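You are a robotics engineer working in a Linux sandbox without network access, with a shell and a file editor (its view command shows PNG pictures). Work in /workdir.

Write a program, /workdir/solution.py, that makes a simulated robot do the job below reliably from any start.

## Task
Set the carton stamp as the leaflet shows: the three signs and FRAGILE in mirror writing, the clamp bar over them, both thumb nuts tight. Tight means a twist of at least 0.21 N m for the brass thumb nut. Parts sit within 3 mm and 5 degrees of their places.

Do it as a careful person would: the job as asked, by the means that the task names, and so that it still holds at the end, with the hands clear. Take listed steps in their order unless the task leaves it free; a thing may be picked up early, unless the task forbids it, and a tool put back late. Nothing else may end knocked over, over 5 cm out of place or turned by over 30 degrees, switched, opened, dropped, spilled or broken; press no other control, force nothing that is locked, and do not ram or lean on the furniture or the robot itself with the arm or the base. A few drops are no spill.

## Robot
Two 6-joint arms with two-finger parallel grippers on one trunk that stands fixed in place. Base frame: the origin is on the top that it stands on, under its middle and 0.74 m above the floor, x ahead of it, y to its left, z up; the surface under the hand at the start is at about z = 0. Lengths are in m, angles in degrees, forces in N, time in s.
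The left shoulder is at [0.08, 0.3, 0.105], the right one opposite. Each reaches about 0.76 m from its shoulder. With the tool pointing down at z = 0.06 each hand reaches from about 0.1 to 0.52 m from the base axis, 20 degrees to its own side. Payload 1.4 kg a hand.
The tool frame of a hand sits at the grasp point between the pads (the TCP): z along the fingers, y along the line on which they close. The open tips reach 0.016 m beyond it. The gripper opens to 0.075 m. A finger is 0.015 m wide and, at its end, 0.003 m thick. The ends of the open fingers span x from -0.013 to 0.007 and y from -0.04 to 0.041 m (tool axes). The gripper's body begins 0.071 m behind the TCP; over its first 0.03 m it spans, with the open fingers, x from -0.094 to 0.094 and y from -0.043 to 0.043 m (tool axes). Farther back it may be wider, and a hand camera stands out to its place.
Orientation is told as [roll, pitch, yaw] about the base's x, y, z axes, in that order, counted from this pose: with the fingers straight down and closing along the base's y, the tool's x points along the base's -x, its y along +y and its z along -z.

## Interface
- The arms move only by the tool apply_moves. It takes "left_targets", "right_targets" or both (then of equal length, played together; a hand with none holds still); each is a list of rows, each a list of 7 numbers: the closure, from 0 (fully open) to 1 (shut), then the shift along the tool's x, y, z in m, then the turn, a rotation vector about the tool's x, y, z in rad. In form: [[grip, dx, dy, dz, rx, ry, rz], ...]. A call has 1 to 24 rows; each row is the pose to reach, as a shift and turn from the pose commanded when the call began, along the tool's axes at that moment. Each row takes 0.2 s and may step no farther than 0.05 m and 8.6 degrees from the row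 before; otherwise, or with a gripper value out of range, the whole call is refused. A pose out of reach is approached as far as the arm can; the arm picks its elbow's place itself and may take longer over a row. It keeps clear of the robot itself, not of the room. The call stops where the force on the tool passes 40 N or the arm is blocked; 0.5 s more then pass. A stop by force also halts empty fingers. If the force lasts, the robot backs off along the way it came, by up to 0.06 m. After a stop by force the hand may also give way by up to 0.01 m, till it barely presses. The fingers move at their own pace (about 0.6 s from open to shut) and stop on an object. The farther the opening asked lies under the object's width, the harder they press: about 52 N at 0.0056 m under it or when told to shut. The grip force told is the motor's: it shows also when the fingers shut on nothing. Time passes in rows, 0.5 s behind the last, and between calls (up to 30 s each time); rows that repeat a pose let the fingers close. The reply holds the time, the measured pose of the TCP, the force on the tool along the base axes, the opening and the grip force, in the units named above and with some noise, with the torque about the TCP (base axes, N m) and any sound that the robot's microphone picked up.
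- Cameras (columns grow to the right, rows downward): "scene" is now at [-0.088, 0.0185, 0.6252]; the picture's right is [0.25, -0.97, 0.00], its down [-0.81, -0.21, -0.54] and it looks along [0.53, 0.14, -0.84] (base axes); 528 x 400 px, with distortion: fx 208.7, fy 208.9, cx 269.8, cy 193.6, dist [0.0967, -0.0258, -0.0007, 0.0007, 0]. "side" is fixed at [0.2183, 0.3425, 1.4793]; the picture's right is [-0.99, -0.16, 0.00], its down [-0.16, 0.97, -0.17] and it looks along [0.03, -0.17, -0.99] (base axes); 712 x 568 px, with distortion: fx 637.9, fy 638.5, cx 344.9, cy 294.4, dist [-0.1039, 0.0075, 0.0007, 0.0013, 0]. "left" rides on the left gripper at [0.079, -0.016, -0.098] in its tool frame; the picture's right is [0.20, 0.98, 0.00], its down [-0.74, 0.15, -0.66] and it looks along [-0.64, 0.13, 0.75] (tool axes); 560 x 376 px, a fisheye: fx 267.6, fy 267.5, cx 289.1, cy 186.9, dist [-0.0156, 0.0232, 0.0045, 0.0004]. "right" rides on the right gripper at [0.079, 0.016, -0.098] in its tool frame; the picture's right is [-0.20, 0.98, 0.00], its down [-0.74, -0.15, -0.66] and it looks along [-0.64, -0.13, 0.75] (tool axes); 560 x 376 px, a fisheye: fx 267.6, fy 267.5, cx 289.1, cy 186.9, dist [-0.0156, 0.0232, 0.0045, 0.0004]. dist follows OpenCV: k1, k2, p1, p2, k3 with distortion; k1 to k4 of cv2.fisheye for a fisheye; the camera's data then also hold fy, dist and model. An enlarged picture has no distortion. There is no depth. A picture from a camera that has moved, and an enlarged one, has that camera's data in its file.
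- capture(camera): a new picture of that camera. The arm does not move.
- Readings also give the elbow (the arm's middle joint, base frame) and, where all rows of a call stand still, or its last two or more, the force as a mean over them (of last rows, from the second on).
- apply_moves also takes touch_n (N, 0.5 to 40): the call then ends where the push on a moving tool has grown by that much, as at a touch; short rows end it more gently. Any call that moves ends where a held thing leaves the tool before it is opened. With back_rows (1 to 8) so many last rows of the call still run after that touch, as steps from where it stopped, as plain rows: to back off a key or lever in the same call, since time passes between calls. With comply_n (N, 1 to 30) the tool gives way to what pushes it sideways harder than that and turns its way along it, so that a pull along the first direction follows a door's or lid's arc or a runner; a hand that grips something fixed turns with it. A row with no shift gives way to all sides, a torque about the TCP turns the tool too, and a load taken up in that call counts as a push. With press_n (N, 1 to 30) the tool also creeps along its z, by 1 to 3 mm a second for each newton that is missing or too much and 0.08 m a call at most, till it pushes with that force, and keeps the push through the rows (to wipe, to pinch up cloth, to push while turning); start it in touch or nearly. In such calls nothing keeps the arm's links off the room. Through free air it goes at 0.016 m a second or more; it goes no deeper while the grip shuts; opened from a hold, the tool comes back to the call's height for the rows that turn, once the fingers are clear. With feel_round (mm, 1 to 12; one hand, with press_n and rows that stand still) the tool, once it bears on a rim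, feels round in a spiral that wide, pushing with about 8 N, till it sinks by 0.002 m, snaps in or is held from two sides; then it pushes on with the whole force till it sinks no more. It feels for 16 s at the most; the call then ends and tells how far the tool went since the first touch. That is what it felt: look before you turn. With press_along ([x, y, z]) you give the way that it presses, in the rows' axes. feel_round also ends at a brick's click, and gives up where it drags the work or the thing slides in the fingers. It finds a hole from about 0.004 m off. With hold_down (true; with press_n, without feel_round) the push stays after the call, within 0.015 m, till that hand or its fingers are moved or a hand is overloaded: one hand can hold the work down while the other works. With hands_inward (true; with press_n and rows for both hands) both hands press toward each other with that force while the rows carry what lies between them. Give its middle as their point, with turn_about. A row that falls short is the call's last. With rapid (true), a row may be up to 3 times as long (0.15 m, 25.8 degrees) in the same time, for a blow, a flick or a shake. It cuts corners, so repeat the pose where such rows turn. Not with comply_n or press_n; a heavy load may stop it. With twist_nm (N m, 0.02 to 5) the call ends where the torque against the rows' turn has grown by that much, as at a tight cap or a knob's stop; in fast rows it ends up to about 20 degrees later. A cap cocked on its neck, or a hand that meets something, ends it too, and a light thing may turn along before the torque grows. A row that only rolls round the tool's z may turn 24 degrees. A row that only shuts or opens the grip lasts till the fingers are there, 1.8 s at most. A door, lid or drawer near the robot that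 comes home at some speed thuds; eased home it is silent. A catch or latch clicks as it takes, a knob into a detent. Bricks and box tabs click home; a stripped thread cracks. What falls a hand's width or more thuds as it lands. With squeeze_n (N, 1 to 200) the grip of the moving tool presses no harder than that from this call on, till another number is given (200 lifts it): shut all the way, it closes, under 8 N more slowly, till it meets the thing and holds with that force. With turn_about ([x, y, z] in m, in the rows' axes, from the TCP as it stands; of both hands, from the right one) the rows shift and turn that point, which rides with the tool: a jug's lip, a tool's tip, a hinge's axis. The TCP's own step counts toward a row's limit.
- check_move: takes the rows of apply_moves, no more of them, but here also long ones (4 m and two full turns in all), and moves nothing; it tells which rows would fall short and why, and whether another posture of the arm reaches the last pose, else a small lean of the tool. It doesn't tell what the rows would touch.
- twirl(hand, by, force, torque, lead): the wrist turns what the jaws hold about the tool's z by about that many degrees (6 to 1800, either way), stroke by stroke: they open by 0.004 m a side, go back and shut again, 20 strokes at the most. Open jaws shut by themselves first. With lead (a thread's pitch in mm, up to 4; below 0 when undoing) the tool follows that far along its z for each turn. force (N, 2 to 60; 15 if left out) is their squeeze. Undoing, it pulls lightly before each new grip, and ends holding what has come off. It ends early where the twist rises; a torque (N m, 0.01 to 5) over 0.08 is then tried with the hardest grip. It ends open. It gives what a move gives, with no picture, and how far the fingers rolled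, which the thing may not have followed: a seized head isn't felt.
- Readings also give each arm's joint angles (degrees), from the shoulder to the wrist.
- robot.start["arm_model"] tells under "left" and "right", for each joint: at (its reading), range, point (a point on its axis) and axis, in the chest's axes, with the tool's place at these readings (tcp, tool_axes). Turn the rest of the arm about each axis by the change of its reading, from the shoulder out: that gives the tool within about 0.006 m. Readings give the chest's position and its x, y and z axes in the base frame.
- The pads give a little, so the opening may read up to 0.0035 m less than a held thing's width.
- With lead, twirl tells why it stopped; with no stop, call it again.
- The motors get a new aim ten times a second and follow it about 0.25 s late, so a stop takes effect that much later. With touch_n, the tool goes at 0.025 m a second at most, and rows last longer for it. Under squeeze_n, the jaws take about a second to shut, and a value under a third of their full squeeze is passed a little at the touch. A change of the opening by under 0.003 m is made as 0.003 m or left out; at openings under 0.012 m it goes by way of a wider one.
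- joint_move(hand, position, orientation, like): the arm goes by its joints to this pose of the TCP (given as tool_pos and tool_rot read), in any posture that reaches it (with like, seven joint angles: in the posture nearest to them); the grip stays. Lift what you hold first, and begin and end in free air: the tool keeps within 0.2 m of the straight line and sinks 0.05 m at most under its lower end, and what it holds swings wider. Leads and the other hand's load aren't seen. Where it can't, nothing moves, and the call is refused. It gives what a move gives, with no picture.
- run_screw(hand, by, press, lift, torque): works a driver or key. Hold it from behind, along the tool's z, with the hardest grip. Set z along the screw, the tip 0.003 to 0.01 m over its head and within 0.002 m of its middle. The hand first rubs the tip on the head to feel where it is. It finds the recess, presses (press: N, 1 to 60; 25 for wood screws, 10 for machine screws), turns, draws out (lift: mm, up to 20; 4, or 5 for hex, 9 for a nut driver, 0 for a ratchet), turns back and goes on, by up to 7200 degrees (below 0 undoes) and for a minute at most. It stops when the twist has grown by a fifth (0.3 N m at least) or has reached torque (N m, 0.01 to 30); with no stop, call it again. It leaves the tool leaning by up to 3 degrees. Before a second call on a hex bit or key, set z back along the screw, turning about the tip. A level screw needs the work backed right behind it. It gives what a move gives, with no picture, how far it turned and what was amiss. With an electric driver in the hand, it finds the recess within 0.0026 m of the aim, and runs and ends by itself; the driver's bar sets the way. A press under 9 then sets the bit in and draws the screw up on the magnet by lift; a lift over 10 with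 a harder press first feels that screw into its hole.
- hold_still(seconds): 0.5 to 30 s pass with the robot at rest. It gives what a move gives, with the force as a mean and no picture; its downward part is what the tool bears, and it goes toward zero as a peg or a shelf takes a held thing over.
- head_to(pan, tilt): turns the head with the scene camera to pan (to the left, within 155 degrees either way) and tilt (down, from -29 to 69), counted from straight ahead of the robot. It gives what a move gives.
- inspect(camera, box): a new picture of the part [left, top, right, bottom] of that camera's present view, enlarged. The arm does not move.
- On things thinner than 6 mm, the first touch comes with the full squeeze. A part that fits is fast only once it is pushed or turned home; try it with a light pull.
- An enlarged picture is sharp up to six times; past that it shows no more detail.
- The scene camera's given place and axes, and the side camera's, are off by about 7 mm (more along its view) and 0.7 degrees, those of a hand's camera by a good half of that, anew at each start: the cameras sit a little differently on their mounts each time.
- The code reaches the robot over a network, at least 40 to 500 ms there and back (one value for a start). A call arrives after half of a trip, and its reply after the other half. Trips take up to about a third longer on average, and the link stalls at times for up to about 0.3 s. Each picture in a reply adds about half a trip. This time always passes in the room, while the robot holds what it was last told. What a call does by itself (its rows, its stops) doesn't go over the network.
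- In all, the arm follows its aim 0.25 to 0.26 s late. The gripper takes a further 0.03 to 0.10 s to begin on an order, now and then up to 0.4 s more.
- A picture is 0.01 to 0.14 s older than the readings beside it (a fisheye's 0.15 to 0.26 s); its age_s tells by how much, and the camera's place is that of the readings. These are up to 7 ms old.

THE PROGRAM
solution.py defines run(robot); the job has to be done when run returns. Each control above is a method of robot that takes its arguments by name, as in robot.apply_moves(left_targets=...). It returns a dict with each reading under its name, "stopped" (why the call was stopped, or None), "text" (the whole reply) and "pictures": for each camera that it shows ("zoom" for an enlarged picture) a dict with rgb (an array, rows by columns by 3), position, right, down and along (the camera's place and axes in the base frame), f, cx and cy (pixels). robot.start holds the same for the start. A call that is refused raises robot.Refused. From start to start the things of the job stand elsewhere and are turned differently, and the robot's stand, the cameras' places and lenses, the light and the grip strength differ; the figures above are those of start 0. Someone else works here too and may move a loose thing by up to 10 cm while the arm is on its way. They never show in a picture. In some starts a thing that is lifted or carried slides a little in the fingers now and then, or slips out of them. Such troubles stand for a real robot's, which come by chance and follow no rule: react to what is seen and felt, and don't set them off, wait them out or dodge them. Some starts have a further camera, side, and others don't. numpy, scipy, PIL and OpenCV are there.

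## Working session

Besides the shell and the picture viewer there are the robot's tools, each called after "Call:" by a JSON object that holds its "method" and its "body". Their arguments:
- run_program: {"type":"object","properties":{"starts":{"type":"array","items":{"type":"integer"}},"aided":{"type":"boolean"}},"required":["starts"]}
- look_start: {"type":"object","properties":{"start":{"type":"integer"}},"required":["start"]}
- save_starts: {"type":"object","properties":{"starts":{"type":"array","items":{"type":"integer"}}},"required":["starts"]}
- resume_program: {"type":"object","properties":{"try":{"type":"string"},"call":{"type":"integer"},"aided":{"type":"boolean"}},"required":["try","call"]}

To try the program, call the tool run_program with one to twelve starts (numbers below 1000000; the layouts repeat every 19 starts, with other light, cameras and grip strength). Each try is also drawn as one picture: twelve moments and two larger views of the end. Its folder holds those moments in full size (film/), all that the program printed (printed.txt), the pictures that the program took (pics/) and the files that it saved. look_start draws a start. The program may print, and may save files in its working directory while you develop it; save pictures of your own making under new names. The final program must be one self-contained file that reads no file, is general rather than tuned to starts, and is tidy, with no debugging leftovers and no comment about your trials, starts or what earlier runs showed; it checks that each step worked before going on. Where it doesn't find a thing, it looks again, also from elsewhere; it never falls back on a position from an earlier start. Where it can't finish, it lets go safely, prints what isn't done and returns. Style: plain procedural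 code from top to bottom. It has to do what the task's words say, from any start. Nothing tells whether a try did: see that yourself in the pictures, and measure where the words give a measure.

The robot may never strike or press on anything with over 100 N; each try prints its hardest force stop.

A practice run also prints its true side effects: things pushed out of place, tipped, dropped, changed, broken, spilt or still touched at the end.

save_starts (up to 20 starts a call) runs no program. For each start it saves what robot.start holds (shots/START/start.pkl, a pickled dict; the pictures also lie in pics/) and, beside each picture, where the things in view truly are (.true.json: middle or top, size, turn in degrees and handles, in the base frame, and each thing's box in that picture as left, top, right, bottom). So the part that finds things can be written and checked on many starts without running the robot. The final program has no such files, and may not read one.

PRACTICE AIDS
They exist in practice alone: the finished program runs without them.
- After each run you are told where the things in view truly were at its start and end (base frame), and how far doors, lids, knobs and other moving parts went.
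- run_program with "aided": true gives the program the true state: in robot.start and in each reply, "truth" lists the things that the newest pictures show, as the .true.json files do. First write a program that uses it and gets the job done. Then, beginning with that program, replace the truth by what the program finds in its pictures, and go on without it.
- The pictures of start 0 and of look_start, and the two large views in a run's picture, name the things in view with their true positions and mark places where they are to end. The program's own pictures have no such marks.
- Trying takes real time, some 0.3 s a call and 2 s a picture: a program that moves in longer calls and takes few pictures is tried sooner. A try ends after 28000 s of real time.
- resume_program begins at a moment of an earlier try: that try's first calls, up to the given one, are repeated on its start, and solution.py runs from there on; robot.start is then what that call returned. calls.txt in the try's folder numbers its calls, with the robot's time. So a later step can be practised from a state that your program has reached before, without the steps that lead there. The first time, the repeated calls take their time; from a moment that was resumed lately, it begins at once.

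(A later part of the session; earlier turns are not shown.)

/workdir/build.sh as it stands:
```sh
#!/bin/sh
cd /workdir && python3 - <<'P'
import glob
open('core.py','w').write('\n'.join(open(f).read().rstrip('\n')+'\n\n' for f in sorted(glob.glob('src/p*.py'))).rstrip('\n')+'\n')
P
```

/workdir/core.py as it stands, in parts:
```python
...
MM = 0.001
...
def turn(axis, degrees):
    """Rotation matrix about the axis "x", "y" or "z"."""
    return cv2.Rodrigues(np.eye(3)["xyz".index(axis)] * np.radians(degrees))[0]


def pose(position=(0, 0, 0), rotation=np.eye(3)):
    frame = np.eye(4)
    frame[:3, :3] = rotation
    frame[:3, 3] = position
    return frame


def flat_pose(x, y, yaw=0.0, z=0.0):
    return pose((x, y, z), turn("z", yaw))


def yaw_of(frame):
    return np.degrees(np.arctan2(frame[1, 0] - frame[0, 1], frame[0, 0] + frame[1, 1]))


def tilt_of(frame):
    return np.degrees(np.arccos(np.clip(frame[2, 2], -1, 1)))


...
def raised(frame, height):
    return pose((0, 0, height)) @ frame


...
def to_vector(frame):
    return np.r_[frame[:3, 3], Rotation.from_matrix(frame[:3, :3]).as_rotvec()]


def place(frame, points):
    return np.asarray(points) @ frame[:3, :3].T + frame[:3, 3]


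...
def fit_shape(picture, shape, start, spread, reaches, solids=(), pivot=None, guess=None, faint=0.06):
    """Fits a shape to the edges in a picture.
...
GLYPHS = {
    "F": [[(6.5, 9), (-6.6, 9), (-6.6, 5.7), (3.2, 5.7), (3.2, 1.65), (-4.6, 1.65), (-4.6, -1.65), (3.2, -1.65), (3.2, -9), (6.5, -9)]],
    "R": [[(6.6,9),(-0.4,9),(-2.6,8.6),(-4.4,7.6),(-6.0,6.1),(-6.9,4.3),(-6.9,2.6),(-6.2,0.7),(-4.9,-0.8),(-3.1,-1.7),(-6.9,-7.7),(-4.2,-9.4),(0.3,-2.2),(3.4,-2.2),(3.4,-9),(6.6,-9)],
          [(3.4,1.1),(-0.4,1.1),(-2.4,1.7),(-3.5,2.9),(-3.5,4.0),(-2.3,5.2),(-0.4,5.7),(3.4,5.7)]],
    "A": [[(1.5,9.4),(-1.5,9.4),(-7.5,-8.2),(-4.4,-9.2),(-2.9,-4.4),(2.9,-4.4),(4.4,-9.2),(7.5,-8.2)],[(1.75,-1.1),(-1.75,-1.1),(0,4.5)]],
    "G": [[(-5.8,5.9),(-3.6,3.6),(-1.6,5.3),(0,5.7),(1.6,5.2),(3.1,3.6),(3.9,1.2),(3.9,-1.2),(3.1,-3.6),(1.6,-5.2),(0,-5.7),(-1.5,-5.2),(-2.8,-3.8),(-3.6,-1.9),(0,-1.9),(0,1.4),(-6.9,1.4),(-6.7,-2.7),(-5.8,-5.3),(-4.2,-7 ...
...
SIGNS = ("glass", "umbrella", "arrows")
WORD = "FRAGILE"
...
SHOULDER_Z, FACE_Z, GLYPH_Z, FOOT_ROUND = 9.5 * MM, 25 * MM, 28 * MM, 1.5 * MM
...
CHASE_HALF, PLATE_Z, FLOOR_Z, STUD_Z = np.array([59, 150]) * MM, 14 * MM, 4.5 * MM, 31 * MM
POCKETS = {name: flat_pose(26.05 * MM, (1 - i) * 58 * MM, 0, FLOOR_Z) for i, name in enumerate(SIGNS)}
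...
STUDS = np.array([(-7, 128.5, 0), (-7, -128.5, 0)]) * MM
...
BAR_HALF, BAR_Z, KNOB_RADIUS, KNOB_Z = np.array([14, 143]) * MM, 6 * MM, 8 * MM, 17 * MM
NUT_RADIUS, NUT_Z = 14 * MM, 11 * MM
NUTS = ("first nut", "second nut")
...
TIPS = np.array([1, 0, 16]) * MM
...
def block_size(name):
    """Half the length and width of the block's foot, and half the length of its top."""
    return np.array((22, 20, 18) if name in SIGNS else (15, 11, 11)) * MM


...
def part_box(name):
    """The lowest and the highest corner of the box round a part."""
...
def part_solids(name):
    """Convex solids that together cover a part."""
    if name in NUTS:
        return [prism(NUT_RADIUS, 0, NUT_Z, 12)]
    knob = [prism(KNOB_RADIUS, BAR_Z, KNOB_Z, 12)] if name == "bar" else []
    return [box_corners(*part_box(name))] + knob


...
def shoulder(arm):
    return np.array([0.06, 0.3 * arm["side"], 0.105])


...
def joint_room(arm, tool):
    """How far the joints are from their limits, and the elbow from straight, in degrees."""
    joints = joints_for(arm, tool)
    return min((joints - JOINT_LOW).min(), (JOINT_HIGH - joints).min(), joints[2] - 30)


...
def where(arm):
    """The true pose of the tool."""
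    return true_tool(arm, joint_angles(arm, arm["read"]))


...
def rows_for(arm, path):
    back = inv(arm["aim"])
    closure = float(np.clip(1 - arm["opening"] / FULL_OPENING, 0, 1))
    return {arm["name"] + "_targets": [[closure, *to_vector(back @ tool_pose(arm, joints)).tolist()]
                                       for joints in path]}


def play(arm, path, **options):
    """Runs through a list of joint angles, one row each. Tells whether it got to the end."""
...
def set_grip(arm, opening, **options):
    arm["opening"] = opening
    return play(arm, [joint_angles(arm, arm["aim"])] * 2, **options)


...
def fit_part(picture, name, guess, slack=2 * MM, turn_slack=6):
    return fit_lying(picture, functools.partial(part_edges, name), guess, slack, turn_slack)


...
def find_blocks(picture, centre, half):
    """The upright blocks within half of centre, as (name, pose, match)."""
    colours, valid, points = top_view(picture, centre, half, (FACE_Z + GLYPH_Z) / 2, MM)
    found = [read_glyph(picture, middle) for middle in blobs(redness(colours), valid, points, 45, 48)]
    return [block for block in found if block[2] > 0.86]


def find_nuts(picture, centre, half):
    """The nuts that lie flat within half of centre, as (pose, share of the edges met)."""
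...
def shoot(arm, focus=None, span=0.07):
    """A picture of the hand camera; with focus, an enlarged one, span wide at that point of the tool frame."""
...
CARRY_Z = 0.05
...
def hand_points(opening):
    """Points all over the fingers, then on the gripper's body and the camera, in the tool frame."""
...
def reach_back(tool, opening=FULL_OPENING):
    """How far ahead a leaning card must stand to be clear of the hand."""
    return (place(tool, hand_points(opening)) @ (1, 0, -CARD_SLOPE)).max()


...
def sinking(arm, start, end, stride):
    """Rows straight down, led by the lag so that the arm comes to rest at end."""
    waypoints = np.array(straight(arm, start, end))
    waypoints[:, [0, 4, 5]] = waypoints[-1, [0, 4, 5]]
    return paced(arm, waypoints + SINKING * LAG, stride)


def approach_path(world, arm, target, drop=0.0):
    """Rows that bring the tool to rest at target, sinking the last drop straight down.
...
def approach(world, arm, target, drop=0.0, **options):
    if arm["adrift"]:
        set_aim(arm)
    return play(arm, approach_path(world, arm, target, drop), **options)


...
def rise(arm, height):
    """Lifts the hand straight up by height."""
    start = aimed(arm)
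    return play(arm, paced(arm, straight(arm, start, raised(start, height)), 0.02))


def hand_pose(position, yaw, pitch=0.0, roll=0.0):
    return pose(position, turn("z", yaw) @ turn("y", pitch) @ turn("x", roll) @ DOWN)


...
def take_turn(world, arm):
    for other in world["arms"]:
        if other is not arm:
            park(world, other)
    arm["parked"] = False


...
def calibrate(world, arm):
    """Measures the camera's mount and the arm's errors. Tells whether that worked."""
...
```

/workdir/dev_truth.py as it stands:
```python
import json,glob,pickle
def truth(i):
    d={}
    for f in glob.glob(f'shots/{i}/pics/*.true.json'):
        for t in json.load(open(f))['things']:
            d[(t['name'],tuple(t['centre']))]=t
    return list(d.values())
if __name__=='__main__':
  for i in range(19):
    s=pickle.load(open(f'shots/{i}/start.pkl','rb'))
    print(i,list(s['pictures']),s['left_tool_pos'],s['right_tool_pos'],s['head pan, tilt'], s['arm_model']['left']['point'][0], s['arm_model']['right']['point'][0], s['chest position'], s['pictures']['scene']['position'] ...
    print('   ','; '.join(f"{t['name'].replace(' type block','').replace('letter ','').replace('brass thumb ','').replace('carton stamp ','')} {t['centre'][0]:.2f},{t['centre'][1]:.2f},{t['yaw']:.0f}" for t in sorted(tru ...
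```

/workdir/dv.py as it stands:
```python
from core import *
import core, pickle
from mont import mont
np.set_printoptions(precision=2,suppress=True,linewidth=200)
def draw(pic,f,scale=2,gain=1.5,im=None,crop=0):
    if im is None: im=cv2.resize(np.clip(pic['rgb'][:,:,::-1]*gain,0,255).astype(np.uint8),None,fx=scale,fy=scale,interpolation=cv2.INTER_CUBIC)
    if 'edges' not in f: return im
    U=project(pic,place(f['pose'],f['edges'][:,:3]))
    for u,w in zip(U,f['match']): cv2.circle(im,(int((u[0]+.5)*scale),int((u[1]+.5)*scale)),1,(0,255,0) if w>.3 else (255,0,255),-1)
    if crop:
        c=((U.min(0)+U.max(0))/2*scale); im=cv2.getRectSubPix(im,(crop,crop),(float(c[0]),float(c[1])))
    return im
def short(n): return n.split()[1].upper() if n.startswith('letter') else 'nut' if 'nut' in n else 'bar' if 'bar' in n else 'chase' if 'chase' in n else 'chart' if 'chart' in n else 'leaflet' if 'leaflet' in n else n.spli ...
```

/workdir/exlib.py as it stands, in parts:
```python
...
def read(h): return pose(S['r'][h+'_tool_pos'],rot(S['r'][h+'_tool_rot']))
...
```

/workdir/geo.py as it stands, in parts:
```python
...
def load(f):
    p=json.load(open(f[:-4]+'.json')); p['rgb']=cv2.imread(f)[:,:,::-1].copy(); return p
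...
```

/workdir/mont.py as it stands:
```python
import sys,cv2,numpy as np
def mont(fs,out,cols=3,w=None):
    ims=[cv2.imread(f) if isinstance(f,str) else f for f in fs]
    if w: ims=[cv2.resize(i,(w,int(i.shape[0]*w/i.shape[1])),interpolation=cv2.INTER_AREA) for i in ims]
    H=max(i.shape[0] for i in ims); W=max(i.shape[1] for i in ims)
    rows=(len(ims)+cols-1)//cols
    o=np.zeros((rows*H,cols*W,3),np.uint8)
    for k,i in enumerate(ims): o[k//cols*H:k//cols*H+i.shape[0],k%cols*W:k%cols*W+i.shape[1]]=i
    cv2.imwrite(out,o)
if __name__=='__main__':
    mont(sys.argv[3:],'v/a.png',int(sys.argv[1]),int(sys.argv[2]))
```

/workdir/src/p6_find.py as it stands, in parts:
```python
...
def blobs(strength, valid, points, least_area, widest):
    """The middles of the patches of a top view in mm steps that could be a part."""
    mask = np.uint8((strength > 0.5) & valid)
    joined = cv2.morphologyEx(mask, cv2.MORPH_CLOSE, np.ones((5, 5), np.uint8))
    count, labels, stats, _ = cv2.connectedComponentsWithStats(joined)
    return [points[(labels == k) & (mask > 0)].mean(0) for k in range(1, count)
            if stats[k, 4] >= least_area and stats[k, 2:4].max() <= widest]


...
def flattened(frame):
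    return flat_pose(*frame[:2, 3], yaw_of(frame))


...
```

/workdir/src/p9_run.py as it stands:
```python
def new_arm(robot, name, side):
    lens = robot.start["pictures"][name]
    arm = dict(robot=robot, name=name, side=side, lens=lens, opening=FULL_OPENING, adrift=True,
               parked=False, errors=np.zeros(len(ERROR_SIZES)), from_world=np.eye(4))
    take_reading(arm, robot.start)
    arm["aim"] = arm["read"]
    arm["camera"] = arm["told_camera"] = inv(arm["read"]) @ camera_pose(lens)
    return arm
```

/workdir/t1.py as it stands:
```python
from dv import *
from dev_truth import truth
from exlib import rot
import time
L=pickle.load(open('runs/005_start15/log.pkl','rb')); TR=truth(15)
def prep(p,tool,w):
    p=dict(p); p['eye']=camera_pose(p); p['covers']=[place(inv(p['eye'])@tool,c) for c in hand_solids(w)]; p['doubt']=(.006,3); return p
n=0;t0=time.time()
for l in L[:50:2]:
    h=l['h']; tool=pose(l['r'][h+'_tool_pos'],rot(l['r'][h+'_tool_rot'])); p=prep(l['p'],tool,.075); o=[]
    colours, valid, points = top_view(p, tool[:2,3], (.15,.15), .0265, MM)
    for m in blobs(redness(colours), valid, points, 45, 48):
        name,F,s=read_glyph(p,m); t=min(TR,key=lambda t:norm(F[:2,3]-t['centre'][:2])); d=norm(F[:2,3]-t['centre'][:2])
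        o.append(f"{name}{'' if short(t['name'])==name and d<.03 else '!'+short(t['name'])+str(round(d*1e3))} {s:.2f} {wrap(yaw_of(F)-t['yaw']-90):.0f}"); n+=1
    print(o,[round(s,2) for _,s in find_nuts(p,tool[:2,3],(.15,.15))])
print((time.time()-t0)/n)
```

```bash
cd /workdir
python3 - <<'P'
s=open('src/p6_find.py').read()
s=s.replace('''    """The middles of the patches of a top view in mm steps that could be a part."""''','''    """The middles of the patches of a top view in mm steps that could be a part in full view."""''')
s=s.replace('''    return [points[(labels == k) & (mask > 0)].mean(0) for k in range(1, count)
            if stats[k, 4] >= least_area and stats[k, 2:4].max() <= widest]''','''    inner = cv2.erode(np.uint8(valid), np.ones((9, 9), np.uint8), borderValue=0)
    return [points[(labels == k) & (mask > 0)].mean(0) for k in range(1, count)
            if stats[k, 4] >= least_area and stats[k, 2:4].max() <= widest and inner[labels == k].all()]''')
open('src/p6_find.py','w').write(s)
P
mv src/p9_run.py src/pz_run.py
cat > src/pa_grasp.py <<'P'
# ---------------------------------------------------------------- choosing grasps
# A grasp holds the arm, the tool's pose in the part's frame, the part's width between the
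# fingers, the opening on the way down, and a cost.

LEANS = [(pitch, roll) for pitch in (0, -10, -20, -29, 12, 24) for roll in (0, -11, 11)]


def make_grasp(arm, name, yaw, pitch, roll):
    if name in GLYPHS:
        width, depth, middle = 2 * block_size(name)[2 if yaw % 180 else 1], 13.5 * MM, -3.5 * MM
    elif name == "bar":
        width, depth, middle = 2 * KNOB_RADIUS, BAR_Z + 2 * MM, -2 * MM
    else:
        width, depth, middle = 2 * NUT_RADIUS * np.cos(np.radians(15)), 2.5 * MM, 0.0
    opening = round(width + (10 + abs(roll) / 4) * MM, 4)
    tool = hand_pose((0, 0, 0), yaw, pitch, roll)
    x, y, _ = place(tool, (middle, 0, 8 * MM))
    tool[:3, 3] = -x, -y, depth - place(tool, hand_points(opening))[:, 2].min()
    return dict(arm=arm, tool=tool, width=width, opening=opening, yaw=yaw, lean=np.hypot(pitch, roll),
                cost=abs(pitch) / 20 + max(pitch, 0) / 10 + abs(roll) / 3)


def all_grasps(world, name, final=False):
    """Every way to hold a part or, with final, those in which it can be set in its place."""
    yaws = range(0, 360, 90 if name in GLYPHS else 30)
    leans = LEANS
    if final and name in NUTS:
        leans = LEANS[:1]
    elif final:
        yaws = (0, 180) if name == "bar" else yaws if name in SIGNS else (90, 270)
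        leans = [(pitch, roll) for pitch, roll in LEANS if not roll]
    return [make_grasp(arm, name, yaw, *lean) for arm in world["arms"] for yaw in yaws for lean in leans]


def obstacles(world, skip):
    """Boxes (pose, lowest corner, highest corner) round everything on the table but skip."""
    boxes = []
    for name, frame in {**world["parts"], "chase": world["chase"]}.items():
        if name != skip:
            low, high = part_box(name)
            if name in GLYPHS:
                top = np.r_[block_size(name)[[2, 1]], FACE_Z]
                boxes.append((frame, top * (-1, -1, 0), top))
                high = np.r_[high[:2], SHOULDER_Z]
            boxes.append((frame, low, high))
    return boxes


def clearance(points, boxes):
    gaps = [1.0]
    for frame, low, high in boxes:
        local = (points - frame[:3, 3]) @ frame[:3, :3]
        gaps.append(norm(np.maximum(np.maximum(low - local, local - high), 0), axis=1).min())
    return min(gaps)


def robot_clearance(world, points):
    """The distance of points from the arms' stands and the head's pole."""
    columns = [(shoulder(arm)[:2], 0.05, 0.11) for arm in world["arms"]] + [((0, 0), 0.035, 1.0)]
    return min(np.hypot(norm(points[:, :2] - centre, axis=1), np.maximum(points[:, 2] - height, 0)).min()
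               - radius for centre, radius, height in columns)


def grasp_cost(world, grasp, frame, boxes):
    """How awkward it is to hold a part that lies at frame; infinite if it cannot be done."""
    arm, tool = grasp["arm"], frame @ grasp["tool"]
    if tool[1, 3] * arm["side"] < -0.24:
        return np.inf
    room = min(joint_room(arm, tool), joint_room(arm, raised(tool, CARRY_Z - frame[2, 3])))
    beyond = reach_back(tool, grasp["opening"]) - world["back"]
    if room < 3 or beyond > max(frame[0, 3] + 0.02 - world["back"], 0):
        return np.inf
    points = place(tool, hand_points(grasp["opening"]))
    gap = clearance(points, [box for box in boxes if norm(box[0][:2, 3] - frame[:2, 3]) < norm(box[2]) + 0.1])
    own_gap = robot_clearance(world, points)
    if gap < 2 * MM or own_gap < -5 * MM:
        return np.inf
    return (max(12 - room, 0) / 6 + max(beyond, 0) / 0.02 + max(7 * MM - gap, 0) / (2 * MM)
            + max(0.03 - own_gap, 0) / 0.01 + max(-0.1 - tool[1, 3] * arm["side"], 0) / 0.04)


def ranked(world, grasps, frames, boxes):
    """The grasps that work with the part at each of frames, best first, as (cost, grasp)."""
    found = []
    for grasp in grasps:
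        cost = grasp["cost"]
        for frame in frames:
            cost += grasp_cost(world, grasp, frame, boxes) if cost < np.inf else 0
        if cost < np.inf:
            found.append((cost, grasp))
    return sorted(found, key=lambda entry: entry[0])


def robot_allows(world, grasp, frame):
    """Close to its own body, asks the robot whether the hand can come down on a part."""
    arm, tool = grasp["arm"], frame @ grasp["tool"]
    if robot_clearance(world, place(tool, hand_points(grasp["opening"]))) > 0.04:
        return True
    trial = dict(arm, opening=grasp["opening"])
    path = approach_path(world, trial, tool, CARRY_Z)
    rows = [path[k] for k in np.int32(np.linspace(0, len(path) - 1, min(len(path), 24)))]
    return "every row is in reach" in arm["robot"].check_move(**rows_for(trial, rows))["text"]


def free_spots(world, name, boxes):
    """Poses on the bare table at which a part can be put down for a new grasp."""
    low, high = part_box(name)
    outline = np.array(list(itertools.product(np.linspace(low[0], high[0], 3),
                                              np.linspace(low[1], high[1], 15 if name == "bar" else 3), [0])))
    yaws = range(0, 360, 30) if name in GLYPHS else (-15, 0, 15) if name == "bar" else (0,)
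    spots = []
    for x, y in itertools.product(np.arange(0.16, world["back"], 0.03), np.arange(-0.48, 0.49, 0.04)):
        for yaw in yaws:
            spot = flat_pose(x, y, yaw)
            points = place(spot, outline)
            gap = min(clearance(points, boxes), robot_clearance(world, points) - 0.09)
            if gap > 0.012:
                spots.append((max(0.045 - gap, 0) / 0.01, spot))
            elif name != "bar":
                break
    return spots


def plan_move(world, name, goal):
    """The best grasp for a part and where to take it: to goal, or to a spot for a new grasp."""
    frame, boxes = flattened(world["parts"][name]), obstacles(world, name)
    finals = ranked(world, all_grasps(world, name, True), [goal], boxes)
    best = (np.inf, None, None)
    for cost, grasp in ranked(world, [grasp for _, grasp in finals], [frame, goal], boxes):
        if robot_allows(world, grasp, frame):
            best = (cost, grasp, goal)
            break
    if best[0] < 4:
        return best[1:]
    allowed = (entry for entry in ranked(world, all_grasps(world, name), [frame], boxes)
               if robot_allows(world, entry[1], frame))
    firsts = list(itertools.islice(allowed, 3))
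    for spot_cost, spot in free_spots(world, name, boxes) if firsts else ():
        spot_cost += 3 + norm(spot[:2, 3] - goal[:2, 3]) + norm(spot[:2, 3] - frame[:2, 3])
        for first_cost, first in firsts:
            if spot_cost + first_cost < best[0]:
                cost = spot_cost + first_cost + grasp_cost(world, first, spot, boxes)
                for final_cost, final in finals[:6]:
                    if cost + final_cost < best[0]:
                        total = cost + final_cost + 2 * grasp_cost(world, final, spot, boxes)
                        best = min(best, (total, first, spot), key=lambda entry: entry[0])
    return best[1:]
P
./build.sh; cat > t2.py <<'P'
from dv import *
from dev_truth import truth
import time,sys,core
class Rb:
    def check_move(s,**k): return dict(text='every row is in reach')
def world_of(i,T=None):
    rb=Rb(); rb.start=pickle.load(open(f'shots/{i}/start.pkl','rb')); parts={}; nuts=list(NUTS)
    for t in truth(i):
        n=short(t['name'])
        if n in('chart','leaflet','chase'): continue
        parts[nuts.pop(0) if n=='nut' else n]=flat_pose(*t['centre'][:2],t['yaw']+90)
    return dict(parts=parts,chase=flat_pose(.327,parts['P'][1,3]-.294),back=.462,arms=[new_arm(rb,'left',1),new_arm(rb,'right',-1)])
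if __name__=='__main__':
  for i in map(int,sys.argv[1:]):
    w=world_of(i); o=[]; t0=time.time()
    for n in [*SIGNS,*WORD,'bar',*NUTS]:
        goal=w['chase']@(POCKETS[n] if n in POCKETS else flat_pose(-.007,0,0,.014) if n=='bar' else flat_pose(*STUDS[NUTS.index(n),:2],0,.02))
        s=n[:3]+':'
        for k in range(3):
            g,to=plan_move(w,n,goal)
            if g is None: s+='FAIL'; break
            s+=f"{g['arm']['name'][0].upper()}{g['yaw']}"+(f"/{g['lean']:.0f}" if g['lean'] else '')
            w['parts'][n]=to
            if to is goal: break
            s+='>'
        w['parts'][n]=goal; o.append(s)
    print(i,' '.join(o),round(time.time()-t0))
P
python3 t2.py $(seq 0 9) > v/o1 & python3 t2.py $(seq 10 18) > v/o2; wait; cat v/o1 v/o2
```

```text
0 gla:R0/20 umb:R0/10 arr:R0/10 F:L270 R:L270 A:R90 G:L90>L270 I:L270 L:L270 E:L270 bar:L0/10 fir:R30>L270 sec:R90 2
1 gla:L0 umb:L270/10 arr:R0>L0 F:L270/29 R:L90 A:L90 G:L90 I:L270 L:L270 E:L90/10 bar:L0/10 fir:L90 sec:L60 2
2 gla:R0 umb:R0 arr:R0 F:R90 R:R90/20 A:R90 G:L90>R90 I:L270/20 L:R90 E:L270/20 bar:R0/10 fir:R90 sec:R90/29>R90 4
3 gla:R0/10 umb:R0 arr:R0 F:L180>R90 R:L270/10 A:L270/10 G:L270/10 I:L0>R90 L:L270 E:L270/20 bar:R120>R0/10 fir:R300 sec:R90 5
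4 gla:R0/10 umb:R90 arr:R0 F:R270/10>R90 R:L270/10 A:L90/20>R90 G:L180>R90 I:L180>R90 L:L270 E:L270 bar:R120>R0/10 fir:L270 sec:R90 9
5 gla:R0/10 umb:R0 arr:R0 F:R270/29 R:R270/29 A:L90/20>R270 G:R90 I:R270/10 L:L180>R90 E:R90 bar:R90>R0/10 fir:R90 sec:R270 6
6 gla:R0/10 umb:R90 arr:R0 F:R90/29 R:L270/10 A:L270/10 G:L270 I:L270/10 L:L270 E:L270 bar:R240/10>R0/10 fir:R300/20>R150 sec:R90 2
7 gla:R90/10 umb:R0 arr:R0 F:R270 R:L90/12>R270 A:R90 G:L270/20 I:L270/20 L:L0>R90 E:L0>R90 bar:R120>R0/10 fir:R90 sec:R90 6
8 gla:R0/10 umb:R270/12>R0 arr:R270/12 F:L270/20 R:L270/10 A:L270/10 G:L270 I:L270 L:L270 E:L270 bar:L210/20>L0/10 fir:R330 sec:R90 3
9 gla:R0/29 umb:R90/10 arr:R90/10 F:L180>R90 R:L270 A:L270/10 G:L0>L270 I:L90/20>L270 L:L270 E:L270 bar:R210/29>R0/10 fir:R0>L270 sec:R90 5
10 gla:R90/20 umb:R0/10 arr:R90/10 F:L90>L270 R:L270 A:L270/20 G:L270 I:L0/29>L270 L:L270 E:L270 bar:L0/10 fir:FAIL sec:R90 3
11 gla:R0/10 umb:R90 arr:R0 F:L90/10>R90 R:L0>R90 A:L180>R90 G:L0>R90 I:L270 L:L270 E:L270 bar:R210/20>R0/10 fir:R150 sec:R0 8
12 gla:R0/10 umb:R0 arr:R90 F:L270/20 R:R90 A:L270/10 G:L270/20 I:R90/29 L:L0>L270 E:L270/10 bar:L0/10 fir:R150 sec:R270 2
13 gla:L270 umb:R90/10 arr:R90/10 F:L270 R:L90>L270 A:L180>L270 G:L270 I:L180/10>L270 L:L270 E:L270 bar:L0/20 fir:R0>L270 sec:R90 6
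14 gla:R270/20>L0 umb:R0/20 arr:R0/10 F:L270 R:L270 A:L270 G:L270 I:L0>L270 L:L270 E:L270 bar:L0/10 fir:R0>L270 sec:R90 4
15 gla:R90/20 umb:R0 arr:R90 F:L270/20 R:R270>R90 A:L270/10 G:L270 I:L180>R90 L:L0>L270 E:L270 bar:L0/20 fir:R300 sec:R60/10>R90 4
16 gla:R0 umb:R90 arr:R0 F:R90 R:L270/10 A:L0>R90 G:L270/10 I:L270 L:L0>L270 E:L270 bar:L0/20 fir:R150 sec:R330 3Traceback (most recent call last):
  File "/workdir/t2.py", line 20, in <module>
    g,to=plan_move(w,n,goal)
         ~~~~~~~~~^^^^^^^^^^
  File "/workdir/core.py", line 1143, in plan_move
    frame, boxes = flattened(world["parts"][name]), obstacles(world, name)
                             ~~~~~~~~~~~~~~^^^^^^
KeyError: 'F'
```

```bash
cd /workdir && wc -l src/*.py core.py && python3 - <<'P'
from t2 import *
w=world_of(10)
for n in NUTS: print(n,w['parts'][n][:2,3])
n=NUTS[0]
for k in [*SIGNS,*WORD,'bar']: w['parts'][k]=w['chase']@(POCKETS[k] if k in POCKETS else flat_pose(-.007,0,0,.014))
b=obstacles(w,n); print(len(ranked(w,all_grasps(w,n),[w['parts'][n]],b)),len(ranked(w,all_grasps(w,n,True),[w['chase']@flat_pose(*STUDS[0,:2],0,.02)],b)))
P
```

```text
    20 src/p1_head.py
   292 src/p2_math.py
    41 src/p3_shapes.py
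   135 src/p4_models.py
   150 src/p5_arm.py
   139 src/p6_find.py
    67 src/p7_see.py
   159 src/p8_plan.py
   147 src/pa_grasp.py
     8 src/pz_run.py
  1174 core.py
  2332 total
first nut [ 0.48 -0.34]
second nut [ 0.35 -0.4 ]
67 8
```

```bash
cd /workdir && python3 - <<'P'
s=open('src/pa_grasp.py').read()
a=s.index('def plan_move')
s=s[:a]+'''def plan_move(world, name, goals):
    """The best grasp for a part and where to take it: to one of goals, or to a spot for a new grasp."""
    frame, boxes = flattened(world["parts"][name]), obstacles(world, name)
    grasps = all_grasps(world, name, True)
    finals = sorted(((cost, grasp, goal) for goal in goals for cost, grasp in ranked(world, grasps, goal, boxes)),
                    key=cheapest)
    direct = sorted(((cost + grasp_cost(world, grasp, frame, boxes), grasp, goal) for cost, grasp, goal in finals),
                    key=cheapest)
    best = next((entry for entry in direct if entry[0] < np.inf and robot_allows(world, entry[1], frame)),
                (np.inf, None, None))
    detour = 6 if name == "bar" else 3
    if best[0] < detour + 1:
        return best[1:]
    allowed = (entry for entry in ranked(world, all_grasps(world, name), frame, boxes)
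               if robot_allows(world, entry[1], frame))
    firsts = list(itertools.islice(allowed, 4))
    for spot_cost, spot in free_spots(world, name, boxes) if firsts else ():
        spot_cost += detour + norm(spot[:2, 3] - goals[0][:2, 3]) + norm(spot[:2, 3] - frame[:2, 3])
        for first_cost, first in firsts:
            if spot_cost + first_cost < best[0]:
                cost = spot_cost + first_cost + grasp_cost(world, first, spot, boxes)
                for final_cost, final, _ in finals[:8]:
                    if cost + final_cost < best[0]:
                        total = cost + final_cost + 2 * grasp_cost(world, final, spot, boxes)
                        best = min(best, (total, first, spot), key=cheapest)
    return best[1:]


def goals_of(world, name):
    """The poses in which a part is in its place; a symmetric one has several."""
    if name in POCKETS:
        goal, turns = POCKETS[name], (0, 180) if name == "I" else (0,)
    elif name == "bar":
        goal, turns = pose(STUDS.mean(0) + (0, 0, PLATE_Z)), (0, 180)
    else:
        goal, turns = pose(STUDS[world["studs"][name]] + (0, 0, PLATE_Z + BAR_Z)), range(0, 360, 60)
    return [world["chase"] @ goal @ flat_pose(0, 0, yaw) for yaw in turns]
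'''
a=s.index('def ranked'); b=s.index('def robot_allows')
s=s[:a]+'''def cheapest(entry):
    return entry[0]


def ranked(world, grasps, frame, boxes):
    """The grasps that work on a part at frame, best first, as (cost, grasp)."""
    costs = [(grasp["cost"] + grasp_cost(world, grasp, frame, boxes), grasp) for grasp in grasps]
    return sorted((entry for entry in costs if entry[0] < np.inf), key=cheapest)


'''+s[b:]
s=s.replace('''yaws = range(0, 360, 30) if name in GLYPHS else (-15, 0, 15) if name == "bar" else (0,)''','''yaws = (-15, 0, 15, 165, 180, 195) if name == "bar" else range(0, 360, 30)''')
open('src/pa_grasp.py','w').write(s)
s=open('t2.py').read()
s=s.replace("goal=w['chase']@(POCKETS[n] if n in POCKETS else flat_pose(-.007,0,0,.014) if n=='bar' else flat_pose(*STUDS[NUTS.index(n),:2],0,.02))","goals=goals_of(w,n); goal=goals[0]\n        if n not in w['parts']: continue").replace("plan_move(w,n,goal)","plan_move(w,n,goals)").replace("if to is goal: break","if to[2,3]>0: break").replace("back=.462,","back=.462,studs=dict(zip(NUTS,(0,1) if parts[NUTS[0]][1,3]>parts[NUTS[1]][1,3] else (1,0))),")
open('t2.py','w').write(s)
P
./build.sh; python3 t2.py $(seq 0 9) > v/o1 & python3 t2.py $(seq 10 18) > v/o2; wait; cat v/o1 v/o2 | sed 's/gla.*bar:/bar:/' | tr '\n' ';'; grep -c FAIL v/o1 v/o2
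```

```text
0 bar:L0/10 fir:R90 sec:R60>L210 3;1 bar:L0/10 fir:L90 sec:L90 2;2 bar:R0/10 fir:R90 sec:R90/29>R90 4;3 bar:R180/20 fir:R90 sec:R90 2;4 bar:R180/10 fir:L270 sec:R90 3;5 bar:R180/20 fir:R90 sec:R270 4;6 bar:L180/20 fir:R210 sec:R90 2;7 bar:R180/20 fir:R90 sec:R90 5;8 bar:L180/20 fir:R330 sec:R90 3;9 bar:L180/29 fir:R30 sec:L270 3;10 bar:L0/10 fir:R240/20>L210 sec:R270 4;11 bar:R180/20 fir:R330 sec:R150 5;12 bar:L0/10 fir:R150 sec:R30 2;13 bar:L0/20 fir:R0>L270 sec:R90 4;14 bar:L0/10 fir:R330 sec:R60>L210 3;15 bar:L0/20 fir:R30 sec:R120/10>L270 4;16 bar:L0/20 fir:R150 sec:R150 3;17 bar:R0/20 fir:R90 sec:R0>L270 4;18 bar:R0/10 fir:R240/10>R270 sec:R90 6;v/o1:0
v/o2:0
```

```bash
cd /workdir && cat > src/pb_steps.py <<'P'
# ---------------------------------------------------------------- picking up


def filled(world):
    return [name for name in world["done"] if name in POCKETS]


def look_at_part(world, arm, name):
    """Measures a part that should lie below the hand. Tells whether it is there."""
    guess = world["parts"][name]
    picture = shoot(arm)
    if name in GLYPHS:
        found = [frame for each, frame, _ in find_blocks(picture, guess[:2, 3], (0.06, 0.06)) if each == name]
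    elif name in NUTS:
        found = [frame for frame, _ in find_nuts(picture, guess[:2, 3], (0.06, 0.06))]
    else:
        found = [guess]
    if not found:
        return False
    result = fit_part(picture, name, found[0], 10 * MM if name == "bar" else 3 * MM)
    if name != "bar":
        picture = shoot(arm, place(inv(where(arm)) @ result["pose"], (0, 0, 0.012)), 0.075)
        result = fit_part(picture, name, result["pose"], 1.5 * MM, 3)
    print("look", name, round(result["share"], 2), (result["pose"][:3, 3] * 1e3).round(1), round(yaw_of(result["pose"]), 1), round(tilt_of(result["pose"]), 1))  # DEV
    world["parts"][name] = result["pose"]
    return result["share"] > 0.35


def measure_held(arm, name, held):
    """The pose of the held part in the tool frame, measured from the guess held; None if it is not there."""
    picture = shoot(arm) if name == "bar" else shoot(arm, place(held, (0, 0, 0.012)), 0.075)
    start = inv(picture["in_tool"]) @ held
    result = fit_shape(picture, functools.partial(part_edges, name), start, [3 * MM, MM, 3 * MM, 2, 5, 2],
                       [20, 12, 7, 4, 2.5, 2], picture["covers"], pivot=inv(picture["in_tool"]) @ pose(TIPS))
    measured = picture["in_tool"] @ result["pose"]
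    print("held", name, round(result["share"], 2), (to_vector(measured @ inv(held)) * [1e3, 1e3, 1e3, 57.3, 57.3, 57.3]).round(1), round(measured[1, 3] * 1e3, 2))  # DEV
    return measured if result["share"] > 0.35 else None


def look_at_chase(world, arm):
    """The chase's pose as this arm sees it from where it is."""
    picture = shoot(arm)
    covers = []
    if arm.get("held") is not None:
        covers = [place(inv(picture["in_tool"]) @ arm["held"], corners) for corners in part_solids(arm["holds"])]
    shape = functools.partial(chase_edges, filled=filled(world))
    start = inv(picture["eye"]) @ world["chase"]
    result = fit_shape(picture, shape, start, [2 * MM, 2 * MM, MM, 0.25, 0.25, 0.5], [6, 4, 3, 2, 2],
                       picture["covers"] + covers, pivot=inv(picture["eye"]) @ flat_pose(*where(arm)[:2, 3]))
    seen = picture["eye"] @ result["pose"]
    print("chase", round(result["share"], 2), round(result["met"]), (to_vector(inv(world["chase"]) @ seen) * [1e3, 1e3, 1e3, 57.3, 57.3, 57.3]).round(2))  # DEV
    return seen if result["share"] > 0.4 else None
P
./build.sh; cat > xp.py <<'P'
from dv import *
import core
def setup(robot,which=(0,1)):
    from dev_truth import truth
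    import os
    i=int(os.getcwd().split('start')[-1])%19; parts={}; nuts=list(NUTS)
    for t in truth(i):
        n=short(t['name'])
        if n in('chart','leaflet','chase'): continue
        parts[nuts.pop(0) if n=='nut' else n]=flat_pose(*t['centre'][:2],t['yaw']+90)
    w=dict(parts=parts,chase=flat_pose(.327,parts['P'][1,3]-.294),back=.462,done=[],arms=[new_arm(robot,'left',1),new_arm(robot,'right',-1)],studs=dict(zip(NUTS,(0,1) if parts[NUTS[0]][1,3]>parts[NUTS[1]][1,3] else (1,0))))
    for k in which: print(calibrate(w,w['arms'][k]))
    return w
V=lambda T:(to_vector(T)*[1e3,1e3,1e3,57.3,57.3,57.3]).round(1)
def pick(w,name):
    g,to=plan_move(w,name,goals_of(w,name)); arm=g['arm']; take_turn(w,arm); arm['held']=None
    print('plan',name,arm['name'],g['yaw'],g['lean'],to[:3,3],w['parts'][name][:2,3])
    arm['opening']=min(g['opening']+.02,.075); approach(w,arm,raised(w['parts'][name]@g['tool'],.055))
    look_at_part(w,arm,name); T=w['parts'][name]@g['tool']; arm['opening']=g['opening']
    approach(w,arm,T,.045); print('at grasp',V(inv(T)@where(arm)))
    held=inv(g['tool']); set_grip(arm,0); print('width',arm['width'],arm['reply'][arm['name']+'_grip_force'])
    rise(arm,CARRY_Z); arm['held']=measure_held(arm,name,held); arm['holds']=name
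    return g,arm,to
P
cat > solution.py <<'P'
import sys; sys.path.insert(0,'/workdir')
from xp import *
def run(robot):
    w=setup(robot,(1,)); rng=np.random.default_rng(0)
    for name,N in(('F',16),('glass',8)):
        g,arm,to=pick(w,name)
        approach(w,arm,raised(to@inv(arm['held']),.045))
        ch=look_at_chase(w,arm); goal=ch@inv(w['chase'])@to
        for k in range(N):
            held=arm['held']=measure_held(arm,name,arm['held']) if k else arm['held']
            off=flat_pose(*(turn('z',k*137)[:2,0]*[0,1,1.5,2][k%4]*MM)) if k<N-1 else np.eye(4)
            T=goal@off@inv(held)
            approach(w,arm,raised(T,.0125),.028); e=V(inv(goal)@where(arm)@held)
            play(arm,sinking(arm,raised(T,.0125),raised(T,-.003),.003)); e2=V(inv(goal)@where(arm)@held)
            print('TRY',e,'->',e2,arm['reply'][arm['name']+'_force'],arm['reply']['stopped'])
            if k<N-1: rise(arm,.03)
        set_grip(arm,g['opening']); rise(arm,.05); w['parts'][name]=to; w['done'].append(name)
P
```

```text
(no output)
```

Call:
{"method": "run_program", "body": {"starts": [2], "aided": true}}

```text
start 2: the program crashed; ended at 0 s after 0 calls; force stops 0; side effects: none; picture: runs/014_start2/film.png
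truly, at the start (base frame, m): letter f type block middle [0.231, 0.063, 0.014], turned -172.0 degrees; letter r type block middle [0.526, -0.166, 0.014], turned -178.0 degrees; letter a type block middle [0.081, 0.007, 0.014], turned -176.0 degrees; letter g type block middle [0.138, 0.154, 0.014], turned 59.0 degrees; letter i type block middle [0.308, 0.195, 0.014], turned 80.0 degrees; letter l type block middle [0.14, -0.157, 0.014], turned -122.0 degrees; letter e type block middle [0.451, 0.0, 0.014], turned 3.0 degrees; arrows type block middle [0.291, -0.563, 0.014], turned 176.0 degrees; umbrella type block middle [0.198, -0.289, 0.014], turned 10.0 degrees; glass type block middle [0.204, -0.406, 0.014], turned -88.0 degrees; clamp bar middle [0.419, -0.234, 0.009], turned -91.0 degrees; brass thumb nut middle [0.344, -0.432, 0.006], turned 50.0 degrees; brass thumb nut middle [0.517, -0.049, 0.006], turned 180.0 degrees; letter k type block middle [0.407, 0.21, 0.014], turned -90.0 degrees; iron type chase middle [0.327, -0.15, 0.015], turned -90.0 degrees; letter p type block middle [0.275, 0.144, 0.014], turned 0.0 degrees
truly, at the end (base frame, m): letter f type block middle [0.231, 0.063, 0.014], turned -172.0 degrees; letter r type block middle [0.526, -0.166, 0.014], turned -178.0 degrees; letter a type block middle [0.081, 0.007, 0.014], turned -176.0 degrees; letter g type block middle [0.138, 0.154, 0.014], turned 59.0 degrees; letter i type block middle [0.308, 0.195, 0.014], turned 80.0 degrees; letter l type block middle [0.14, -0.157, 0.014], turned -122.0 degrees; letter e type block middle [0.451, 0.0, 0.014], turned 3.0 degrees; arrows type block middle [0.291, -0.563, 0.014], turned 176.0 degrees; umbrella type block middle [0.198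, -0.289, 0.014], turned 10.0 degrees; glass type block middle [0.204, -0.406, 0.014], turned -88.0 degrees; clamp bar middle [0.419, -0.234, 0.009], turned -91.0 degrees; brass thumb nut middle [0.344, -0.432, 0.006], turned 50.0 degrees; brass thumb nut middle [0.517, -0.049, 0.006], turned 180.0 degrees; letter k type block middle [0.407, 0.21, 0.014], turned -90.0 degrees; iron type chase middle [0.327, -0.15, 0.015], turned -90.0 degrees; letter p type block middle [0.275, 0.144, 0.014], turned 0.0 degrees
Traceback (most recent call last):
  File "solution.py", line 4, in run
    w=setup(robot,(1,)); rng=np.random.default_rng(0)
  File "/workdir/xp.py", line 11, in setup
    w=dict(parts=parts,chase=flat_pose(.327,parts['P'][1,3]-.294),back=.462,done=[],arms=[new_arm(robot,'left',1),new_arm(robot,'right',-1)],studs=dict(zip(NUTS,(0,1) if parts[NUTS[0]][1,3]>parts[NUTS[1]][1,3] else (1,0))))
                                            ~~~~~^^^^^
KeyError: 'P'
```

```bash
cd /workdir && sed -i "s#f'shots/{i}/pics#f'/workdir/shots/{i}/pics#" dev_truth.py
```

```text
(no output)
```

Call:
{"method": "run_program", "body": {"starts": [2], "aided": true}}

```text
start 2: the program ran to its end; ended at 291 s after 134 calls; force stops 0; side effects: none; picture: runs/015_start2/film.png
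truly, at the start (base frame, m): letter f type block middle [0.231, 0.063, 0.014], turned -172.0 degrees; letter r type block middle [0.526, -0.166, 0.014], turned -178.0 degrees; letter a type block middle [0.081, 0.007, 0.014], turned -176.0 degrees; letter g type block middle [0.138, 0.154, 0.014], turned 59.0 degrees; letter i type block middle [0.308, 0.195, 0.014], turned 80.0 degrees; letter l type block middle [0.14, -0.157, 0.014], turned -122.0 degrees; letter e type block middle [0.451, 0.0, 0.014], turned 3.0 degrees; arrows type block middle [0.291, -0.563, 0.014], turned 176.0 degrees; umbrella type block middle [0.198, -0.289, 0.014], turned 10.0 degrees; glass type block middle [0.204, -0.406, 0.014], turned -88.0 degrees; clamp bar middle [0.419, -0.234, 0.009], turned -91.0 degrees; brass thumb nut middle [0.344, -0.432, 0.006], turned 50.0 degrees; brass thumb nut middle [0.517, -0.049, 0.006], turned 180.0 degrees; letter k type block middle [0.407, 0.21, 0.014], turned -90.0 degrees; iron type chase middle [0.327, -0.15, 0.015], turned -90.0 degrees; letter p type block middle [0.275, 0.144, 0.014], turned 0.0 degrees
truly, at the end (base frame, m): letter f type block middle [0.294, -0.226, 0.019], turned -90.0 degrees; letter r type block middle [0.526, -0.166, 0.014], turned -178.0 degrees; letter a type block middle [0.081, 0.007, 0.014], turned -176.0 degrees; letter g type block middle [0.138, 0.154, 0.014], turned 59.0 degrees; letter i type block middle [0.308, 0.195, 0.014], turned 80.0 degrees; letter l type block middle [0.14, -0.157, 0.014], turned -122.0 degrees; letter e type block middle [0.451, 0.0, 0.014], turned 3.0 degrees; arrows type block middle [0.291, -0.563, 0.014], turned 176.0 degrees; umbrella type block middle [0.198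, -0.289, 0.014], turned 10.0 degrees; glass type block middle [0.353, -0.092, 0.019], turned -90.0 degrees; clamp bar middle [0.419, -0.234, 0.009], turned -91.0 degrees; brass thumb nut middle [0.344, -0.432, 0.006], turned 50.0 degrees; brass thumb nut middle [0.517, -0.049, 0.006], turned 180.0 degrees; iron type chase middle [0.327, -0.15, 0.015], turned -90.0 degrees; letter p type block middle [0.275, 0.144, 0.014], turned 0.0 degrees; letter k type block middle [0.407, 0.21, 0.014], turned -90.0 degrees
.57 [ 0.3 -0.  -0.1  0.   0.   0. ] 0.08
TRY [-0.6  0.4 12.3  0.   0.4  0.1] -> [ 0.  -0.4  0.8 -0.1  0.   0. ] [1.0, 0.7, 6.6] None
held F 0.54 [-0.1 -0.   0.2  0.  -0.   0.1] 0.02
TRY [-0.8  0.8 11.2  0.2  0.2 -0.3] -> [-0.4 -0.2  0.6 -0.1 -0.1 -0.3] [0.6, 0.1, 5.9] None
held F 0.57 [ 0.   0.1 -0.1 -0.   0.  -0.1] 0.13
TRY [ 0.5 -0.8 12.   0.2 -0.1 -0.2] -> [-0.2 -0.7  0.6  0.2 -0.1 -0.3] [0.3, 0.9, 7.7] None
held F 0.55 [-0.   0.   0.1  0.  -0.   0. ] 0.13
TRY [ 0.3  2.  11.7 -0.2  0.3 -0.2] -> [ 0.5  1.6  9.3 -0.4 -0.1 -0.2] [0.2, 1.1, 13.7] None
held F 0.57 [-0.  -0.  -0.2 -0.  -0.1  0. ] 0.12
TRY [-0.   0.7 12.   0.1  0.1 -0.1] -> [-0.5 -0.2  0.9 -0.1  0.1 -0.2] [-0.5, -0.7, 6.2] None
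held F 0.57 [ 0.   0.   0.1  0.1  0.  -0.1] 0.13
TRY [ 1.1 -0.5 13.1  0.1  0.3  0.1] -> [-0.1 -0.5  0.9  0.   0.4 -0. ] [0.7, 0.1, 5.0] None
held F 0.57 [-0.1 -0.1 -0.  -0.  -0.   0.1] 0.09
TRY [-1.8  1.5 12.4  0.1  0.4 -0.1] -> [-0.2  2.1  9.4  0.   0.  -0.1] [0.0, 1.1, 12.2] None
held F 0.57 [ 0.   0.1 -0.  -0.  -0.  -0.1] 0.24
TRY [ 0.   0.3 12.  -0.   0.2 -0.1] -> [-0.2  0.2  1.1 -0.1  0.2 -0.1] [0.6, 0.1, 6.7] None
plan glass right 0 0.0 [ 0.35 -0.09  0.  ] [ 0.2  -0.41]
look glass 0.54 [ 203.5 -407.4    0.9] 1.7 0.3
at grasp [ 0.4 -0.1  1.  -0.2 -0.1  0.2]
width 0.0392 57.7
held glass 0.45 [-0.3  0.3 -1.  -0.   0.4 -0.1] 0.29
chase 0.86 353 [-0.89  0.34  0.21  0.03 -0.09 -0.01]
TRY [-0.2  0.1 12.4  0.1 -0.   0.1] -> [ 0.3  0.3  0.5  0.  -0.1  0.1] [2.3, 0.9, 4.6] None
held glass 0.51 [ 0.2 -0.1  0.1 -0.  -0.5 -0.1] 0.2
TRY [-0.2  0.5 12.8  0.2 -0.  -0. ] -> [-0.2  0.4  0.3  0.1 -0.1 -0. ] [2.2, -0.1, 4.8] None
held glass 0.5 [-0.1  0.1 -0.   0.1  0.1  0.2] 0.22
TRY [ 0.2 -1.8 13.6  0.1 -0.2  0. ] -> [ 0.5 -0.5  0.2  0.2 -0.1 -0.1] [0.9, 0.1, 3.4] None
held glass 0.51 [ 0.1  0.1 -0.1 -0.1 -0.2 -0.3] 0.43
TRY [ 1.5  1.5 13.   0.2 -0.1 -0.2] -> [ 0.7  0.6  0.5 -0.1  0.1 -0.2] [2.3, 0.1, 5.4] None
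held glass 0.51 [-0.1 -0.2 -0.2 -0.  -0.2 -0. ] 0.27
TRY [ 0.7 -0.4 12.8  0.2 -0.1 -0.1] -> [ 0.7  0.2  0.5  0.2 -0.1 -0.1] [2.0, 0.1, 4.6] None
held glass 0.51 [ 0.1 -0.1  0.3  0.1  0.2  0.2] 0.12
TRY [ 1.7 -0.3 12.7  0.   0.  -0.2] -> [ 0.8 -0.4  0.3  0.1  0.1 -0.1] [1.9, 0.3, 4.4] None
held glass 0.51 [-0.   0.1 -0.  -0.  -0.1 -0.2] 0.27
TRY [ 0.6  1.2 13.   0.1 -0.1 -0.1] -> [-0.3  0.5  0.4 -0.1 -0.1 -0.1] [1.2, 0.0, 5.3] None
held glass 0.49 [ 0.1  0.1 -0.1 -0.1 -0.1  0. ] 0.37
TRY [-0.4  0.1 13.5  0.1  0.2 -0.1] -> [ 0.1  0.2  0.4  0.1  0.1 -0.1] [0.7, -0.1, 4.2] None
```

```bash
cd /workdir && grep -v '^held' runs/015_start2/printed.txt | head -26 | cut -c1-200
```

```text
sight right False 0.76 353
sight right True 0.91 382
sight right True 0.93 373
sight right True 0.86 390
sight right True 0.93 438
sight right True 0.9 428
sight right True 0.91 401
calibrated [0.8 0.9 1.1 0.6 0.7 0.5 0.4] [ 0.1  0.  -0.4 -0.3 -0.9  0.1  0.1  0.4  0.   0.   0.3 -0.9  0.  -0.   0.2 -0.8  0.3 -0.3  0.4 -0.3 -0.3]
True
plan F right 90 0.0 [ 0.29 -0.23  0.  ] [0.23 0.06]
look F 0.54 [229.6  63.9   0.9] -82.0 0.5
at grasp [-0.1  1.2 -0.6 -0.  -0.   0.1]
width 0.0211 58.1
chase 0.78 168 [ 0.05 -1.16 -0.36 -0.03 -0.04  0.  ]
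TRY [ 0.4  1.2 10.9 -0.1  0.2 -0.1] -> [ 0.6  0.7  9.5 -0.  -0.3 -0.1] [0.0, 1.4, 13.3] None
TRY [-1.5  0.8 11.5  0.1  0.3 -0.1] -> [-1.2  1.3  9.3  0.1 -0.  -0.1] [-0.5, 0.4, 13.8] None
TRY [ 0.6 -1.2 11.4 -0.   0.2 -0.1] -> [ 0.3 -0.3  1.   0.1  0.2 -0.2] [1.5, -0.1, 7.8] None
TRY [ 1.5  1.9 12.1  0.   0.1 -0.3] -> [ 1.4  2.3  8.9  0.  -0.2 -0.4] [1.4, 1.0, 14.4] None
TRY [-0.6  0.3 11.4  0.2  0.1  0. ] -> [-0.4 -0.1  1.   0.   0.1  0. ] [-0.1, 0.5, 6.6] None
TRY [ 1.2  0.5 11.7  0.2 -0.1 -0.3] -> [ 0.3 -0.2  1.1 -0.   0.1 -0.3] [1.1, 2.0, 7.4] None
TRY [-0.7  1.7 11.2  0.3  0.1  0.1] -> [-0.6  1.9  9.   0.1 -0.4 -0.2] [-1.0, -2.1, 9.9] None
TRY [-1.  -1.5 13.1  0.1 -0.1 -0.3] -> [-0.5 -0.4  0.9  0.2 -0.1 -0.4] [0.1, -0.5, 6.2] None
TRY [-0.6  0.4 12.3  0.   0.4  0.1] -> [ 0.  -0.4  0.8 -0.1  0.   0. ] [1.0, 0.7, 6.6] None
TRY [-0.8  0.8 11.2  0.2  0.2 -0.3] -> [-0.4 -0.2  0.6 -0.1 -0.1 -0.3] [0.6, 0.1, 5.9] None
TRY [ 0.5 -0.8 12.   0.2 -0.1 -0.2] -> [-0.2 -0.7  0.6  0.2 -0.1 -0.3] [0.3, 0.9, 7.7] None
TRY [ 0.3  2.  11.7 -0.2  0.3 -0.2] -> [ 0.5  1.6  9.3 -0.4 -0.1 -0.2] [0.2, 1.1, 13.7] None
```

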